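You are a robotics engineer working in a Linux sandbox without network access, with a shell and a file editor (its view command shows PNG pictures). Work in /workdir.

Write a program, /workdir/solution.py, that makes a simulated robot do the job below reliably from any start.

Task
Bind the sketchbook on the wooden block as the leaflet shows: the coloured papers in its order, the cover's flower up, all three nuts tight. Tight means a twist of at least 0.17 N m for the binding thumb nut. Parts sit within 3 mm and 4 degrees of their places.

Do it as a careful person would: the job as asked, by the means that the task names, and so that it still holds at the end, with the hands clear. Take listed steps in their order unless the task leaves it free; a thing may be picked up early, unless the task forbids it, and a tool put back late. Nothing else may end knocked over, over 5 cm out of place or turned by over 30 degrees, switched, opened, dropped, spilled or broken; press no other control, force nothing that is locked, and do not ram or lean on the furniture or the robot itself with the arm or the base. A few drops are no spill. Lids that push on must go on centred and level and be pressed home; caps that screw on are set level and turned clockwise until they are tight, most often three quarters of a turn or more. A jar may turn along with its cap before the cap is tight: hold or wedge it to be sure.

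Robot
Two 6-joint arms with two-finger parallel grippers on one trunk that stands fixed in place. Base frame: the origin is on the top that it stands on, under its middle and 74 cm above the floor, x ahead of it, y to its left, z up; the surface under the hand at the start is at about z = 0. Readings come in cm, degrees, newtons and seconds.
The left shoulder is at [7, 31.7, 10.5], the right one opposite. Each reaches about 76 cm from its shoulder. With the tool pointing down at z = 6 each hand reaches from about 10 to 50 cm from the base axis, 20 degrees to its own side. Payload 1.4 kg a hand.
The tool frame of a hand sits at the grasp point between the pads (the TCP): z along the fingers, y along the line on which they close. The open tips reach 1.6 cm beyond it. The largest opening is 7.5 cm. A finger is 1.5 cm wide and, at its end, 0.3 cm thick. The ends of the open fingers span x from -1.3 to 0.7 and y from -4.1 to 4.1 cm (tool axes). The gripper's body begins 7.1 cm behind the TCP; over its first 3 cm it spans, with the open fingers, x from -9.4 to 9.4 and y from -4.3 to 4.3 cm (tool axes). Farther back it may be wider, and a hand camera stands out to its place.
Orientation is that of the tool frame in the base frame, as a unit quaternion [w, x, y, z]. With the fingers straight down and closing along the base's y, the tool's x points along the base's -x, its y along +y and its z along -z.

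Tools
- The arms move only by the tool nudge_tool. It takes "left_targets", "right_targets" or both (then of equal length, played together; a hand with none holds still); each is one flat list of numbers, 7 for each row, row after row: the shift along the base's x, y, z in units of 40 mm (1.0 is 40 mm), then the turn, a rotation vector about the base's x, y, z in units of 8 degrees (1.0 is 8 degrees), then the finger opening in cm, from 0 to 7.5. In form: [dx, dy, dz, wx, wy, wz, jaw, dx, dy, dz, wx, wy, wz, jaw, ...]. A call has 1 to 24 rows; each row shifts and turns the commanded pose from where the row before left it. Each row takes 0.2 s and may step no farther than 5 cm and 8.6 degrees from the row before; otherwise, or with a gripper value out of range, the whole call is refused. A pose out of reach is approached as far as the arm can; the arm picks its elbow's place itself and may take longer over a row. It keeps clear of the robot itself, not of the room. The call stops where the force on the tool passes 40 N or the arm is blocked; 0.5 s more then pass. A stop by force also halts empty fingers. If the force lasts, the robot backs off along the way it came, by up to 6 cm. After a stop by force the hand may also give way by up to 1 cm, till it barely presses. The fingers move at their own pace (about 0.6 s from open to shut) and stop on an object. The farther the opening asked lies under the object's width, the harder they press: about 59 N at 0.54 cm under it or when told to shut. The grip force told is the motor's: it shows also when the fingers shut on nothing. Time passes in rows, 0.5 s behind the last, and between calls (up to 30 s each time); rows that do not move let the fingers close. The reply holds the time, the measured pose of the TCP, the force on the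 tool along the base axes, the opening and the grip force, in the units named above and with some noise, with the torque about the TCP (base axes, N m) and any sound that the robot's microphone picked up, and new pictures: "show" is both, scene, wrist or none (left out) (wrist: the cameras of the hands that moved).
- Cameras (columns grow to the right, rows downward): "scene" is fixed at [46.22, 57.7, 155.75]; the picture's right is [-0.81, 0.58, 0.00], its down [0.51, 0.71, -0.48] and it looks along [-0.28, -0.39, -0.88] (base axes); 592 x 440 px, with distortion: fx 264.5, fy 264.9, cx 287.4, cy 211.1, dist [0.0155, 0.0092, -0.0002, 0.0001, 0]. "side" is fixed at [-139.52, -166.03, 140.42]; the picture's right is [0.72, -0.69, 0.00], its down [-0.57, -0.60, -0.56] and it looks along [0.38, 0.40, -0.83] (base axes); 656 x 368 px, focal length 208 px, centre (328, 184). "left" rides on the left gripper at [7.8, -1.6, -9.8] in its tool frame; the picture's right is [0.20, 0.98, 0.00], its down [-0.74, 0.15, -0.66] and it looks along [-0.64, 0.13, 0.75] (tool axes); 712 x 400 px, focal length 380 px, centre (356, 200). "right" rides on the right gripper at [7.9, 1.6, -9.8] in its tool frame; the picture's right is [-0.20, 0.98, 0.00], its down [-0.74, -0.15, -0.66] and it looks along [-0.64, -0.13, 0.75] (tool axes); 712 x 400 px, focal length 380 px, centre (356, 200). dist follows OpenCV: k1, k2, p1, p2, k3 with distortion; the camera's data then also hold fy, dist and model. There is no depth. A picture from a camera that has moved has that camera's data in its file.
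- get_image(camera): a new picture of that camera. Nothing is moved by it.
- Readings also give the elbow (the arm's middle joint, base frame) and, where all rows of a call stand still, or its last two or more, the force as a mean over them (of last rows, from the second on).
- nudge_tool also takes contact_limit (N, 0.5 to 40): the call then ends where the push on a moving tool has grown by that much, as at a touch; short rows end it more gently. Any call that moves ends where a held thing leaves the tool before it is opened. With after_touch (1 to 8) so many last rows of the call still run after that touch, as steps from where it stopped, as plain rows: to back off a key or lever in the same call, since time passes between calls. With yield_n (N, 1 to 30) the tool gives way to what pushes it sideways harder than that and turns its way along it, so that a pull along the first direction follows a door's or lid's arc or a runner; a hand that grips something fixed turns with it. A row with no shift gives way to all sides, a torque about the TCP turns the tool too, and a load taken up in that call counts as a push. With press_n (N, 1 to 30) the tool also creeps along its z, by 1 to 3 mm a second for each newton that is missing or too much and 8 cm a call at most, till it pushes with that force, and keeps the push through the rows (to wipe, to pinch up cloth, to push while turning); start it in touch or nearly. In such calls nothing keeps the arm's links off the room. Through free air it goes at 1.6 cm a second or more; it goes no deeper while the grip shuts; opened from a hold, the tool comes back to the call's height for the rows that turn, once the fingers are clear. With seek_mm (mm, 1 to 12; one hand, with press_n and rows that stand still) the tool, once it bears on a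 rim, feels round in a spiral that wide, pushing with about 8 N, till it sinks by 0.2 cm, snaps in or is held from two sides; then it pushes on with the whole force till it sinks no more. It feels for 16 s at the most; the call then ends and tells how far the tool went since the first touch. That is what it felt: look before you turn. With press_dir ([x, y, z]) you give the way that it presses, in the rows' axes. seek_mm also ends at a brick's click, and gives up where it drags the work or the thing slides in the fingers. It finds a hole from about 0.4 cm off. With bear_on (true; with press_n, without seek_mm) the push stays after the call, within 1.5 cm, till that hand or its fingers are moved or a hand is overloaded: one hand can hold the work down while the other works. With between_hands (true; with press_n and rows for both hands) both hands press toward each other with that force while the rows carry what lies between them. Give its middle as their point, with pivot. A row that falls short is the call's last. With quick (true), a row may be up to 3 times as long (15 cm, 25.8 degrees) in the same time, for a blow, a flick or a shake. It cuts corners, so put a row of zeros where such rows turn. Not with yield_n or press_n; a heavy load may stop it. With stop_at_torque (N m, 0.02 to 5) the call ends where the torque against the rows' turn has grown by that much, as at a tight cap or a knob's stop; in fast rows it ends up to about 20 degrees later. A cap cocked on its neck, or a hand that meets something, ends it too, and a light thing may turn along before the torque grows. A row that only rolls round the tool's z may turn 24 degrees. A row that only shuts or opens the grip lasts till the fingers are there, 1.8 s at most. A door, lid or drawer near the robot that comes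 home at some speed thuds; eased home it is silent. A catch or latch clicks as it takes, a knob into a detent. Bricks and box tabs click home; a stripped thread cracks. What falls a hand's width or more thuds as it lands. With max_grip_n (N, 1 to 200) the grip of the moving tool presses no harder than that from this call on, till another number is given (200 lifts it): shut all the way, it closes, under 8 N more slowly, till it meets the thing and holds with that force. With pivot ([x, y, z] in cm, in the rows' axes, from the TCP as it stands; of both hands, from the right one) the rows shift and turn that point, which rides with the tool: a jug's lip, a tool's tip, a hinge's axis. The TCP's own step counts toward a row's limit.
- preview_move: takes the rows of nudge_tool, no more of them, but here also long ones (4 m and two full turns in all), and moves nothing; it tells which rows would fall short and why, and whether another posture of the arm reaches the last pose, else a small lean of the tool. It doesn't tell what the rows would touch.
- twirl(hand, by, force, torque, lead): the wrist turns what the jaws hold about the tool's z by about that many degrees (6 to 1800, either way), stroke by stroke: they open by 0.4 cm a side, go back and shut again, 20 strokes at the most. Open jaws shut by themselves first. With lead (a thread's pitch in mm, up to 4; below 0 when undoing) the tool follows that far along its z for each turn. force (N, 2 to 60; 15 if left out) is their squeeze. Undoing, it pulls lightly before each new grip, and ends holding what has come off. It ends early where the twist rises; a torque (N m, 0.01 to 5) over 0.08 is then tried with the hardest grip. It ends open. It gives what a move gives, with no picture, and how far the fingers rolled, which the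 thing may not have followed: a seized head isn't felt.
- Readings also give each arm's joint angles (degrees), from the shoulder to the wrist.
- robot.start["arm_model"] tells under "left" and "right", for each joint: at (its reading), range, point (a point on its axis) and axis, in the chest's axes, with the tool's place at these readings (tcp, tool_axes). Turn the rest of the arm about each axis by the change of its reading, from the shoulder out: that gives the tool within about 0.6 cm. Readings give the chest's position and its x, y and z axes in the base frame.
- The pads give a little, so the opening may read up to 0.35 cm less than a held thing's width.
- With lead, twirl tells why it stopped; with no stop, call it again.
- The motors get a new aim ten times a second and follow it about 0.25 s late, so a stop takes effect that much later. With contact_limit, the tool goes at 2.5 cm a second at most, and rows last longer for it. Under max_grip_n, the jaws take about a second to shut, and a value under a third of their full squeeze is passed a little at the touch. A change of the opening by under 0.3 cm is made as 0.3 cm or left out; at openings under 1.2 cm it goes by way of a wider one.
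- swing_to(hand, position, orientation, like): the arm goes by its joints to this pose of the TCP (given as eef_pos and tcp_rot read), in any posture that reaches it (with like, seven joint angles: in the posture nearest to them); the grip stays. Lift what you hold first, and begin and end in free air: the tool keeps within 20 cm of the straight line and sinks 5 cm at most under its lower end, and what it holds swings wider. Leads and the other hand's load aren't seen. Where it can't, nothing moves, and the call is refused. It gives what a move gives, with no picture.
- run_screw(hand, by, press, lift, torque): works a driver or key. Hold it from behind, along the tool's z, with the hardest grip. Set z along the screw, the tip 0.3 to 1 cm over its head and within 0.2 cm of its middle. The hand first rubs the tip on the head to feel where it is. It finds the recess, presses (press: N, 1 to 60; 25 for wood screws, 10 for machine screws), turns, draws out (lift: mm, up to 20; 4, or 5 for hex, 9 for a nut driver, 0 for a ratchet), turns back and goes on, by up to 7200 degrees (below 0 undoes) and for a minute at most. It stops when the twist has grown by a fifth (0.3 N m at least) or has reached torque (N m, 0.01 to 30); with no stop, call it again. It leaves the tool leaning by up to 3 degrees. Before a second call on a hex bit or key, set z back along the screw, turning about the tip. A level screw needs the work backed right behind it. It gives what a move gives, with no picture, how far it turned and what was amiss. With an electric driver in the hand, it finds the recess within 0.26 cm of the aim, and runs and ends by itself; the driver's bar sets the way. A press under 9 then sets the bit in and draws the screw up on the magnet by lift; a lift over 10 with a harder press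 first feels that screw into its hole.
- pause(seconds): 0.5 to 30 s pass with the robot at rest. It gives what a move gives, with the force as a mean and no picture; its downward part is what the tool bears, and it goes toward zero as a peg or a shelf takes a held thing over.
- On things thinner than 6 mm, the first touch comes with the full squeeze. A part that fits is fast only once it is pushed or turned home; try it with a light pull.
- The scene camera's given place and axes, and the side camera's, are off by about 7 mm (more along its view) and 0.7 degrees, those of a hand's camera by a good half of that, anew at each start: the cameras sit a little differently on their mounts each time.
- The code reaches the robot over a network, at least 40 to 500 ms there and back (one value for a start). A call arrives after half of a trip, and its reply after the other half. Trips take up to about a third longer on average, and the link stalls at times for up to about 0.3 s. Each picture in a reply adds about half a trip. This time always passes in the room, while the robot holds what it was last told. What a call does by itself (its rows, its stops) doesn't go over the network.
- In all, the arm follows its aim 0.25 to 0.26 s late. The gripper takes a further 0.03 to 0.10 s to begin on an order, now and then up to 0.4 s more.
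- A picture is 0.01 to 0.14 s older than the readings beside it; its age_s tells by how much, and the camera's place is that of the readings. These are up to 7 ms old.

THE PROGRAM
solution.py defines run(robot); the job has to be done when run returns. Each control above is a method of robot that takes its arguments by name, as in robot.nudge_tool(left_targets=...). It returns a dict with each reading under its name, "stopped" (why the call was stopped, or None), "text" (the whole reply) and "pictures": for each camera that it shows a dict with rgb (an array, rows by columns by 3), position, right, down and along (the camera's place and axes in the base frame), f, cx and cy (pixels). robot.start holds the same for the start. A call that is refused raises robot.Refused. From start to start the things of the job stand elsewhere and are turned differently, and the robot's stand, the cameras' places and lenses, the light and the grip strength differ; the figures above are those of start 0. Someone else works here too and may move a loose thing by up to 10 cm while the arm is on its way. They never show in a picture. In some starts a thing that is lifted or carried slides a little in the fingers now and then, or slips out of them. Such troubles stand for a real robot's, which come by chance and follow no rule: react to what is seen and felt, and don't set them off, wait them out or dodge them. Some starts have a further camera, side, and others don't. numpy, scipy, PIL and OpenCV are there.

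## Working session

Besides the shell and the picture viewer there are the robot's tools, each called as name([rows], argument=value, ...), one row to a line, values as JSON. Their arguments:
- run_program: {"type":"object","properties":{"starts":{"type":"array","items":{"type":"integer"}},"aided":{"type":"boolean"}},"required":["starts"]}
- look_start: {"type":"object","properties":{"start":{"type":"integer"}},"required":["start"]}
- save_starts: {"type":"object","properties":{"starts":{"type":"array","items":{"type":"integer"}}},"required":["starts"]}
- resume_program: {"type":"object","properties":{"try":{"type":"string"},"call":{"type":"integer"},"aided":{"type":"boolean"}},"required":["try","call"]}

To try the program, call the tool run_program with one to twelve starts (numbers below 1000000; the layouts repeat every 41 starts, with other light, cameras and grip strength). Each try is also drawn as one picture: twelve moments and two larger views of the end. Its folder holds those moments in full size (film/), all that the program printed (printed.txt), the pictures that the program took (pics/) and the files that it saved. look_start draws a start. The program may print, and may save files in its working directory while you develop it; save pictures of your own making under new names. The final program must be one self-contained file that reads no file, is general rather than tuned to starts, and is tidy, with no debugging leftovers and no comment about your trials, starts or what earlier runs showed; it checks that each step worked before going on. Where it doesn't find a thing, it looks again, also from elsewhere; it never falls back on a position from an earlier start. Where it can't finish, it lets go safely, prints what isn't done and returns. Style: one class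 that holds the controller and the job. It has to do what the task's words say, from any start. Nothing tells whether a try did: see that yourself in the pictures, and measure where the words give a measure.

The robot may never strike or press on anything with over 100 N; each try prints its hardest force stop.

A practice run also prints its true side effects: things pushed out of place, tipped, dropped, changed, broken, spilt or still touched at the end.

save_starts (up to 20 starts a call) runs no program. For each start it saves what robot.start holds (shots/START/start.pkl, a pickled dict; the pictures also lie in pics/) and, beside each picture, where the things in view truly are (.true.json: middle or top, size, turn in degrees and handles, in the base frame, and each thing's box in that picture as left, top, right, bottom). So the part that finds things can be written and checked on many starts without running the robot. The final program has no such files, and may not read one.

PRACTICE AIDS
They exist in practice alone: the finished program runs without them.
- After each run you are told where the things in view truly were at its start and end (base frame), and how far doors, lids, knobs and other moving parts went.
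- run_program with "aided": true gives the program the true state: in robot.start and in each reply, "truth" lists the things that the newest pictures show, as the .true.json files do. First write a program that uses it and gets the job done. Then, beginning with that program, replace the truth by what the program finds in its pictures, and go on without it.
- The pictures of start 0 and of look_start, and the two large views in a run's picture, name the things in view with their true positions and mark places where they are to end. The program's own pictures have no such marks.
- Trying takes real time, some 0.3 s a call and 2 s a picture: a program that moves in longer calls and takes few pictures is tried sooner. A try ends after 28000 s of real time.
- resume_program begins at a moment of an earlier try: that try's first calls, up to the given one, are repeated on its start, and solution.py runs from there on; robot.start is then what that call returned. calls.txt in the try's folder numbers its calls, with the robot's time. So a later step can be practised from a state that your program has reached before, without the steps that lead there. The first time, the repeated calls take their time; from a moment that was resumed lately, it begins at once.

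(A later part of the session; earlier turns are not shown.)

run_program(starts=[46,53], aided=true)

```text
start 46: the program ran to its end; ended at 78 s after 239 calls; force stops 0; side effects: none; picture: runs/018_start46/film.png
truly, at the start (base frame, cm): post bar middle [18.6, 64.2, 3.3], turned -36.0 degrees; back cover middle [37.8, 8.5, 6.8], turned 90.0 degrees; white paper block middle [41.8, 59.5, 6.8], turned 90.0 degrees; yellow paper block middle [45.8, 8.5, 6.8], turned 90.0 degrees; pink paper block middle [45.8, 59.5, 6.8], turned 90.0 degrees; blue paper block middle [33.8, 8.5, 6.8], turned 90.0 degrees; green paper block middle [37.8, 59.5, 6.8], turned 90.0 degrees; brown paper block middle [41.8, 8.5, 6.8], turned 90.0 degrees; front cover middle [33.8, 59.5, 6.8], turned 90.0 degrees; spine strip middle [25.5, 7.0, 2.2], turned -90.0 degrees; binding thumb nut middle [43.7, 47.5, 1.5], turned -46.0 degrees; binding thumb nut middle [23.0, 27.6, 1.5], turned -102.0 degrees; binding thumb nut middle [20.6, 2.1, 1.5], turned 19.0 degrees; yellow t-shirt middle [43.7, -21.0, 2.2], its own corners (two of the hem, then the upper outer ends) [[38.7, -23.3, 0.3], [44.1, -20.4, 0.2], [46.9, -27.2, 0.1], [39.3, -9.5, 0.1]], the middle of its top edge [48.2, -17.5, 0.2], 22% lying open; bookbinding board middle [35.0, 34.0, 2.0], turned -90.0 degrees; binding block middle [41.0, 34.0, 3.4], turned -90.0 degrees
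truly, at the end (base frame, cm): post bar middle [18.6, 64.2, 3.3], turned -36.0 degrees; back cover middle [37.8, 8.5, 6.8], turned 90.0 degrees; white paper block middle [41.8, 59.5, 6.8], turned 90.0 degrees; yellow paper block middle [45.8, 8.5, 6.8], turned 90.0 degrees; pink paper block middle [45.8, 59.5, 6.8], turned 90.0 degrees; blue paper block middle [33.8, 8.5, 6.8], turned 90.0 degrees; green paper block middle [37.8, 59.5, 6.8], turned 90.0 degrees; brown paper block middle [41.8, 8.5, 6.8], turned 90.0 degrees; front cover middle [33.8, 59.5, 6.8], turned 90.0 degrees; spine strip middle [25.5, 7.0, 2.2], turned -90.0 degrees; binding thumb nut middle [43.7, 47.5, 1.5], turned -46.0 degrees; binding thumb nut middle [23.0, 27.6, 1.5], turned -102.0 degrees; binding thumb nut middle [20.6, 2.1, 1.5], turned 19.0 degrees; bookbinding board middle [35.0, 34.0, 2.0], turned -90.0 degrees; binding block middle [41.0, 34.0, 3.4], turned -90.0 degrees; yellow t-shirt middle [43.7, -21.0, 2.2], its own corners (two of the hem, then the upper outer ends) [[38.7, -23.3, 0.3], [44.1, -20.4, 0.2], [46.9, -27.2, 0.1], [39.3, -9.5, 0.1]], the middle of its top edge [48.2, -17.5, 0.2], 22% lying open
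230

start 53: the program ran to its end; ended at 88 s after 239 calls; force stops 0; side effects: none; picture: runs/018_start53/film.png
truly, at the start (base frame, cm): post bar middle [22.1, 58.6, 3.5], turned 139.0 degrees; back cover middle [37.8, 8.5, 6.8], turned 90.0 degrees; white paper block middle [41.8, 59.5, 6.8], turned 90.0 degrees; yellow paper block middle [45.8, 8.5, 6.8], turned 90.0 degrees; pink paper block middle [45.8, 59.5, 6.8], turned 90.0 degrees; blue paper block middle [33.8, 8.5, 6.8], turned 90.0 degrees; green paper block middle [37.8, 59.5, 6.8], turned 90.0 degrees; brown paper block middle [41.8, 8.5, 6.8], turned 90.0 degrees; front cover middle [33.8, 59.5, 6.8], turned 90.0 degrees; spine strip middle [25.5, 7.0, 2.2], turned -90.0 degrees; binding thumb nut middle [19.3, 49.4, 1.1], turned 113.0 degrees; binding thumb nut middle [15.3, 37.6, 0.6], turned -104.0 degrees; binding thumb nut middle [44.1, 47.1, 1.5], turned -167.0 degrees; yellow t-shirt middle [43.7, -21.0, 2.2], its own corners (two of the hem, then the upper outer ends) [[38.7, -23.3, 0.3], [44.1, -20.4, 0.2], [46.9, -27.2, 0.1], [39.3, -9.5, 0.1]], the middle of its top edge [48.2, -17.5, 0.2], 22% lying open; bookbinding board middle [35.0, 34.0, 2.0], turned -90.0 degrees; binding block middle [41.0, 34.0, 3.4], turned -90.0 degrees
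truly, at the end (base frame, cm): post bar middle [22.1, 58.6, 3.5], turned 139.0 degrees; back cover middle [37.8, 8.5, 6.8], turned 90.0 degrees; white paper block middle [41.8, 59.5, 6.8], turned 90.0 degrees; yellow paper block middle [45.8, 8.5, 6.8], turned 90.0 degrees; pink paper block middle [45.8, 59.5, 6.8], turned 90.0 degrees; blue paper block middle [33.8, 8.5, 6.8], turned 90.0 degrees; green paper block middle [37.8, 59.5, 6.8], turned 90.0 degrees; brown paper block middle [41.8, 8.5, 6.8], turned 90.0 degrees; front cover middle [33.8, 59.5, 6.8], turned 90.0 degrees; spine strip middle [25.5, 7.0, 2.2], turned -90.0 degrees; binding thumb nut middle [19.3, 49.4, 1.1], turned 113.0 degrees; binding thumb nut middle [44.1, 47.1, 1.5], turned -167.0 degrees; bookbinding board middle [35.0, 34.0, 2.0], turned -90.0 degrees; binding block middle [41.0, 34.0, 3.4], turned -90.0 degrees; yellow t-shirt middle [43.7, -21.0, 2.2], its own corners (two of the hem, then the upper outer ends) [[38.7, -23.3, 0.3], [44.1, -20.4, 0.2], [46.9, -27.2, 0.1], [39.3, -9.5, 0.1]], the middle of its top edge [48.2, -17.5, 0.2], 22% lying open; bookbinding leaflet middle [62.0, 41.6, 13.3], turned -89.0 degrees
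230
```

```bash
cd /workdir; wc -l src/*.py devrun.py devtools.py; cat src/a_geometry.py src/b_vision.py
```

```text
  130 src/a_geometry.py
  260 src/b_vision.py
  191 src/c_world.py
  320 src/d_control.py
  489 src/e_job.py
   70 devrun.py
   30 devtools.py
 1490 total
"""Binds the sketchbook: post bar, covers and papers, spine strip, three thumb nuts.

Lengths are in cm and angles in degrees unless they belong to a rotation vector.
The work frame lies on the table under the middle of the block, x away from the robot.
"""
from functools import partial
from types import SimpleNamespace

import cv2
import numpy as np
from scipy.optimize import least_squares
from scipy.spatial.distance import cdist
from scipy.spatial.transform import Rotation

LEFT, RIGHT = "left", "right"
DEG = np.pi / 180


# Rigid motions, as 4 x 4 matrices or stacks of them.

def motion(x):
    """The pose of a translation and a rotation vector."""
    x = np.asarray(x, float)
    pose = np.zeros(x.shape[:-1] + (4, 4))
    turn = Rotation.from_rotvec(x[..., 3:].reshape(-1, 3)).as_matrix()
    pose[..., :3, :3] = turn.reshape(x.shape[:-1] + (3, 3))
    pose[..., :3, 3] = x[..., :3]
    pose[..., 3, 3] = 1
    return pose


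def gap(start, end):
    """Translation and rotation vector that lead from one pose to another, in the outer axes."""
    turn = end[..., :3, :3] @ np.swapaxes(start[..., :3, :3], -1, -2)
    vector = Rotation.from_matrix(turn.reshape(-1, 3, 3)).as_rotvec().reshape(turn.shape[:-1])
    return np.concatenate([end[..., :3, 3] - start[..., :3, 3], vector], -1)


def shift(x, y, z):
    return motion([x, y, z, 0, 0, 0])


def turn(x=0, y=0, z=0):
    return motion([0, 0, 0, x * DEG, y * DEG, z * DEG])


def axes(x, y, z, origin=(0, 0, 0)):
    pose = shift(*origin)
    pose[:3, :3] = Rotation.from_matrix(np.array([x, y, z], float).T).as_matrix()
    return pose


def carry(pose, points):
    return np.asarray(points) @ np.swapaxes(pose[..., :3, :3], -1, -2) + (
        pose[..., None, :3, 3] if pose.ndim > 2 else pose[:3, 3])


def spread(along, about):
    """Six standard deviations of a pose from those of its place (cm) and its turn (degrees)."""
    return np.r_[np.ones(3) * along, np.ones(3) * about * DEG]


def heading(pose):
    return np.arctan2(pose[1, 0] - pose[0, 1], pose[0, 0] + pose[1, 1]) / DEG


inverse = np.linalg.inv
norm = np.linalg.norm
DOWN = turn(y=180)


# The arms. Joints: yaw, shoulder, elbow, wrist pitch, wrist swing, roll.

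FOOT = {LEFT: (6.02, 30, 10.5), RIGHT: (6.02, -30, 10.5)}
JOINT_PLACES = np.array([[0, 0, 0], [2, 0, 0], [0, 0, 26.4], [-6, 0, 24.5], [0, 0, 7.4], [0, 0, 0]])
JOINT_AXES = np.array([[0, 0, 1], [0, 1, 0], [0, 1, 0], [0, 1, 0], [-1, 0, 0], [0, 0, 1]])
FLANGE = shift(4.41, 0, 16.63)
LOWEST = np.array([-140, -88, 2, -88, -88, -118])
HIGHEST = np.array([140, 118, 175, 88, 88, 118])
LINK_MASSES = np.array([0, 1.5, 1.0, 0.47, 0.4, 0.7])
LINK_CENTRES = np.array([[0, 0, 0], [0, 0, 13.2], [-3, 0, 12.2], [0, 0, 3.7], [0, 0, 1], [1.5, 0, 7]])
MOUNT = {LEFT: motion(np.r_[7.87, -1.64, -9.79, np.array([-34.36, -28.0, 74.74]) * DEG]),
         RIGHT: motion(np.r_[7.84, 1.64, -9.81, np.array([-29.46, -36.25, 96.8]) * DEG])}


def link_frames(joints):
    """The frames of the six links and of the TCP, from the arm's foot."""
    turns = np.asarray(joints, float)[..., None] * DEG * JOINT_AXES
    steps = motion(np.concatenate([np.broadcast_to(JOINT_PLACES, turns.shape), turns], -1))
    frames = [steps[..., 0, :, :]]
    for k in range(1, 6):
        frames.append(frames[-1] @ steps[..., k, :, :])
    return np.stack(frames + [frames[-1] @ FLANGE], -3)


def gravity_torques(joints):
    frames = link_frames(joints)[..., :6, :, :]
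    origins = frames[..., :3, 3]
    centres = origins + (frames[..., :3, :3] @ LINK_CENTRES[..., None])[..., 0]
    beyond = np.triu(np.ones((6, 6))) * LINK_MASSES
    levers = beyond @ centres - beyond.sum(1)[:, None] * origins
    hinges = (frames[..., :3, :3] @ JOINT_AXES[..., None])[..., 0]
    return (np.cross(levers, [0, 0, -0.0981]) * hinges).sum(-1)


def joints_for(pose):
    """The joint angles for a TCP pose given from the arm's foot; NaN beyond its reach."""
    wrist = (pose @ inverse(FLANGE))[:3, 3]
    yaw = np.arctan2(wrist[1], wrist[0]) / DEG
    along = (turn(z=-yaw) @ pose)[:3, 2]
    swing = np.arcsin(np.clip(along[1], -1, 1)) / DEG
    pitch = (np.arctan2(along[0], along[2]) / DEG + 30) % 360 - 30
    roll = heading(inverse(turn(z=yaw) @ turn(y=pitch) @ turn(x=-swing)) @ pose)
    out = norm(wrist[:2]) - JOINT_PLACES[1, 0] - JOINT_PLACES[4, 2] * np.sin(pitch * DEG)
    up = wrist[2] - JOINT_PLACES[4, 2] * np.cos(pitch * DEG)
    upper, fore = norm(JOINT_PLACES[2]), norm(JOINT_PLACES[3])
    cosine = (out ** 2 + up ** 2 - upper ** 2 - fore ** 2) / (2 * upper * fore)
    if not abs(cosine) < 1:
        return np.full(6, np.nan)
    bend = np.arccos(cosine)
    shoulder = (np.arctan2(out, up) - np.arctan2(fore * np.sin(bend), upper + fore * cosine)) / DEG
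    elbow = (bend + np.arctan2(-JOINT_PLACES[3, 0], JOINT_PLACES[3, 2])) / DEG
    return np.array([yaw, shoulder, elbow, pitch - shoulder - elbow, swing, roll])


def joint_room(joints):
    """Degrees left to the nearest joint limit."""
    return np.nan_to_num(np.minimum(joints - LOWEST, HIGHEST - joints), nan=-99).min(-1)


# Shapes are lists of primitives: (kind, pose, size).

def box(centre, size):
    return "box", shift(*centre), np.array(size) / 2


def rod(centre, radius, height):
    return "rod", shift(*centre), np.array([radius, radius, height / 2])


def ring(centre, radius):
    return "ring", shift(*centre), np.array([radius, radius, 0])


def stroke(start, end):
    return "stroke", shift(*start), np.array(end) - start


def placed(pose, shape):
    return [(kind, pose @ own, size) for kind, own, size in shape]


def outline(shape, eye, step):
    """Points on the edges that face the eye, and the edges' directions there."""
    points, directions = [], []
    for kind, pose, size in shape:
        local = (eye - pose[:3, 3]) @ pose[:3, :3]
        lines, circles = [], []
        if kind == "stroke":
            lines.append((size / 2, size / 2))
        elif kind == "box":
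            for axis in np.flatnonzero(size > 0.3):
                for a, b in ((1, 1), (1, -1), (-1, 1), (-1, -1)):
                    side = np.roll([0, a, b], axis)
                    if (side * local > size).any():
                        lines.append((side * size, np.eye(3)[axis] * size))
        else:
            circles.append((size[2], 0, np.pi))
        if kind == "rod":
            facing = np.arctan2(local[1], local[0])
            half = np.arccos(min(1, size[0] / (norm(local[:2]) + 1e-9)))
            if half > 0:
                circles.append((-size[2], facing, half))
                lines += [(size * [np.cos(a), np.sin(a), 0], size * [0, 0, 1])
                          for a in (facing - half, facing + half)]
        for middle, half in lines:
            count = int(np.clip(2 * norm(half) / step, 1, 60 / step))
            t = (np.arange(count)[:, None] + 0.5) / count * 2 - 1
            points.append(carry(pose, middle + t * half))
            directions.append(np.tile(pose[:3, :3] @ half / norm(half), (count, 1)))
        for height, middle, half in circles:
            count = int(max(2 * half * size[0] / step, 4 * half, 1))
            a = middle + ((np.arange(count) + 0.5) / count * 2 - 1) * half
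            points.append(carry(pose, np.c_[size[0] * np.cos(a), size[0] * np.sin(a), height + 0 * a]))
            directions.append(np.c_[-np.sin(a), np.cos(a), 0 * a] @ pose[:3, :3].T)
    return np.vstack(points), np.vstack(directions)


def solids(shape):
    """The boxes and rods of a shape as stacks of inverse poses and half sizes."""
    kept = [(inverse(pose), size) for kind, pose, size in shape if kind in ("box", "rod")]
    return np.array([k[0] for k in kept]).reshape(-1, 4, 4), np.array([k[1] for k in kept]).reshape(-1, 1, 3)


def hidden(shape, eye, points):
    """Which points lie behind the shape's boxes and rods."""
    slim = [(kind, pose, size * [0.7, 0.7, 1] if kind == "rod" else size) for kind, pose, size in shape]
    into, half = solids(slim)
    start = carry(into, eye[None])
    ray = carry(into, points) - start + 1e-9
    half = half - np.minimum(0.1, 0.25 * half)
    near, far = (-half - start) / ray, (half - start) / ray
    enter, leave = np.minimum(near, far).max(-1), np.maximum(near, far).min(-1)
    return ((enter < leave) & (enter < 1) & (leave > 0)).any(0)


def distances(shape, points):
    """Signed distance of each point from the nearest of the shape's boxes and rods."""
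    into, half = solids(shape)
    over = np.abs(carry(into, points)) - half
    return (norm(np.maximum(over, 0), axis=-1) + np.minimum(over.max(-1), 0)).min(0, initial=99)


# Fitting shapes to the edges in pictures. A view holds a picture and its camera's pose.

INDEPENDENT_EDGES = 40  # neighbouring edge points share their errors, so a fit counts as this many at most


def pixels(view, local):
    return local[..., :2] / np.maximum(local[..., 2:], 0.5) * view.focal + view.centre


def project(view, points):
    return pixels(view, carry(inverse(view.camera), points))


def on_level(view, spots, height):
    """Where the rays through these pixels meet a level plane."""
    flat = (np.asarray(spots, float) - view.centre) / view.focal
    rays = np.concatenate([flat, np.ones(flat.shape[:-1] + (1,))], -1) @ view.camera[:3, :3].T
    return view.camera[:3, 3] + rays * ((height - view.camera[2, 3]) / rays[..., 2:])


def lookup(image, spots, border=cv2.BORDER_REPLICATE):
    flat = spots.reshape(-1, spots.shape[-2], 2).astype(np.float32)
    values = cv2.remap(image, flat, None, cv2.INTER_LINEAR, borderMode=border)
    return values.reshape(spots.shape[:-1] + image.shape[2:])


def in_sight(view, points):
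    """Which points are in the picture and not behind a hand."""
    spots = np.round(project(view, points)).astype(int)
    height, width = view.free.shape
    return view.free[spots[..., 1].clip(0, height - 1), spots[..., 0].clip(0, width - 1)] > 0


def seen_edges(view, shape, pose, others, step, framed=True):
    eye = view.camera[:3, 3]
    points, directions = outline(shape, carry(inverse(pose), eye), step)
    world = carry(pose, points)
    keep = in_sight(view, world) if framed else np.ones(len(points), bool)
    keep[keep] = ~hidden(placed(pose, shape) + others, eye, world[keep])
    return points[keep], directions[keep]


def edge_geometry(view, pose, points, directions, pivot):
    """Pixels and normals of model edges, and how they shift with a small motion about the pivot."""
    into = inverse(view.camera) @ pose
    local = carry(into, points)
    spots = pixels(view, local)
    along = pixels(view, local + 0.01 * directions @ into[:3, :3].T) - spots
    normals = along[:, ::-1] * [-1, 1] / (norm(along, axis=1)[:, None] + 1e-12)
    depth = np.maximum(local[:, 2:], 0.5)
    slope = np.c_[normals, -(normals * local[:, :2] / depth).sum(1)] * view.focal / depth @ into[:3, :3]
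    return spots, normals, np.c_[slope, np.cross(points - pivot, slope)]


def nearby_edges(view, spots, normals, reach):
    """Offsets and weights of the three strongest edges along each normal."""
    across, along = np.arange(-reach - 2, reach + 2.1, 0.5), np.arange(-2, 2.1, 1)
    grid = (spots[:, None, None] + along[:, None, None] * (normals[:, ::-1] * [1, -1])[:, None, None]
            + across[:, None] * normals[:, None, None])
    profile = lookup(view.image, grid).mean(1)
    rise = profile[:, 3:] - profile[:, :-3]
    slope = norm(rise, axis=2)
    contrast = norm(rise / (profile[:, 3:] + profile[:, :-3] + 50) * 2, axis=2)[:, 1:-1]
    before, here, after = slope[:, :-2], slope[:, 1:-1], slope[:, 2:]
    peaks = np.where((here >= before) & (here > after), contrast, 0)
    offsets = across[1:-4] + 0.75 + 0.25 * (before - after) / np.minimum(before - 2 * here + after, -1e-6)
    best = np.argsort(-peaks, 1)[:, :3]
    weights = np.clip((np.take_along_axis(peaks, best, 1) - 0.03) / 0.1, 0, 1)
    return np.take_along_axis(offsets, best, 1), weights


def edge_distances(view, known=np.nan):
    """For eight directions, each pixel's distance from an edge that runs that way and is not a known one."""
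    if view.distances is None:
        smooth = cv2.GaussianBlur(np.log(view.image + 25), (0, 0), 0.8)
        dx, dy = cv2.Sobel(smooth, -1, 1, 0) / 8, cv2.Sobel(smooth, -1, 0, 1) / 8
        angle = np.arctan2(2 * (dx * dy).sum(2), (dx * dx - dy * dy).sum(2)) / 2 + np.pi / 2
        edges = cv2.Canny((dx * 2000).astype(np.int16), (dy * 2000).astype(np.int16), 35, 60, L2gradient=True)
        edges = (edges > 0) & (view.free > 0) & ~(np.abs(np.sin(angle - known)) < 0.25)
        view.distances = np.array([
            cv2.distanceTransform(np.uint8(~(edges & (np.abs(np.sin(angle - k * np.pi / 8)) < 0.3))), cv2.DIST_L2, 3)
            for k in range(8)]).clip(0, 60).astype(np.uint8)
    return view.distances


def unexplained(view, shape):
    """A copy of the view whose edges leave out those of the shape."""
    spots, normals, _ = edge_geometry(view, np.eye(4), *seen_edges(view, shape, np.eye(4), [], 0.25), 0)
    known = np.full(view.free.shape, np.nan, np.float32)
    for (column, row), (x, y) in zip(np.round(spots), normals):
        cv2.circle(known, (int(column), int(row)), 3, float(np.arctan2(x, -y)), -1)
    copy = SimpleNamespace(**{**vars(view), "distances": None})
    edge_distances(copy, known)
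    return copy


def edge_score(view, poses, points, directions, width):
    """For each pose, how well the model's points fall on edges that run their way."""
    into = (inverse(view.camera) @ poses).astype(np.float32)
    spots = pixels(view, carry(into, points.astype(np.float32)))
    along = pixels(view, carry(into, (points + 0.1 * directions).astype(np.float32))) - spots
    way = np.round(np.arctan2(along[..., 1], along[..., 0]) * 8 / np.pi).astype(int) % 8
    column = np.round(spots[..., 0]).clip(0, view.free.shape[1] - 1).astype(int)
    row = np.round(spots[..., 1]).clip(0, view.free.shape[0] - 1).astype(int)
    near = np.maximum(0, 1 - edge_distances(view)[way, row, column] / width)
    return ((near - 0.3) * (view.free[row, column] > 0)).sum(-1)


def about(pivot, x):
    return shift(*pivot) @ motion(x) @ shift(*-pivot)


def search_pose(views, shape, pose, covariance, others, pivot, step, count):
    """The best of many poses drawn round the expected one, narrowed down in rounds."""
    random = np.random.default_rng(0)
    models, slopes = [], []
    for view in views:
        points, directions = seen_edges(view, shape, pose, others, step, framed=False)
        spots, _, slope = edge_geometry(view, pose, points, directions, pivot)
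        leeway = 2 * np.sqrt(((slope @ covariance) * slope).sum(1))[:, None]
        near = np.flatnonzero((np.abs(spots - view.centre) < view.centre + np.minimum(leeway, 120)).all(1))
        near = random.permutation(near)[:300]
        models.append((view, points[near], directions[near]))
        slopes.append(slope[near])
    slopes = np.vstack(slopes)
    if len(slopes) < 8:
        return pose
    tries = random.multivariate_normal(np.zeros(6), covariance, count)
    for width in (16, 11, 8, 6, 4):
        score = np.concatenate([sum(edge_score(view, pose @ about(pivot, part), points, directions, width)
                                    for view, points, directions in models)
                                for part in np.array_split(tries, len(tries) // 1000 + 1)])
        best = tries[np.argsort(-score)[:count // 200 + 8]]
        jitter = inverse(inverse(covariance) + slopes.T @ slopes / len(slopes) / (0.17 * width) ** 2)
        tries = np.repeat(best, 40, 0) + random.multivariate_normal(np.zeros(6), jitter, 40 * len(best))
        tries[::40] = best
    return pose @ about(pivot, best[0])


def fit_pose(views, shape, expected, doubt, others=(), pivot=(0, 0, 0), step=0.4, tries=0,
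             reaches=(6, 4, 3, 2)):
    """Fits a shape's pose to the edges in the views.

    doubt is the spread or covariance of the expected pose, in the shape's axes and about the pivot.
    Gives the pose, its information matrix, and the number and share of edge points that matched.
    """
    covariance = np.diag(doubt ** 2) if doubt.ndim == 1 else doubt
    pivot, others, prior = np.array(pivot, float), list(others), inverse(covariance)
    pose = search_pose(views, shape, expected, covariance, others, pivot, step, tries) if tries else expected
    for reach in reaches:
        matches = []
        for view in views:
            points, directions = seen_edges(view, shape, pose, others, step)
            if len(points):
                spots, normals, _ = edge_geometry(view, pose, points, directions, pivot)
                offsets, weights = nearby_edges(view, spots, normals, reach)
                matches.append((view, points, directions, spots, normals, offsets, weights))
        if not matches:
            return SimpleNamespace(pose=pose, information=np.zeros((6, 6)), matched=0, share=0)
        for round_ in range(6):
            scale = max(0.5, reach / (1.5 + 0.7 * round_))
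            information, pull, trust = np.zeros((6, 6)), np.zeros(6), []
            for view, points, directions, spots, normals, offsets, weights in matches:
                now, _, slope = edge_geometry(view, pose, points, directions, pivot)
                misses = offsets - ((now - spots) * normals).sum(1)[:, None]
                votes = weights * np.exp(-0.5 * (misses / scale) ** 2)
                votes /= votes.sum(1)[:, None] + 0.1
                information += slope.T @ (slope * votes.sum(1)[:, None]) / scale ** 2
                pull += slope.T @ (votes * misses).sum(1) / scale ** 2
                trust.append(votes.sum(1))
            moved = gap(np.eye(4), shift(*-pivot) @ inverse(expected) @ pose @ shift(*pivot))
            worth = 1 / (1 + sum(part.sum() for part in trust) / INDEPENDENT_EDGES)
            pose = pose @ about(pivot, np.linalg.solve(worth * information + prior, worth * pull - prior @ moved))
    good = np.concatenate(trust) > 0.5
    return SimpleNamespace(pose=pose, information=information, matched=good.sum(), share=good.mean())
```

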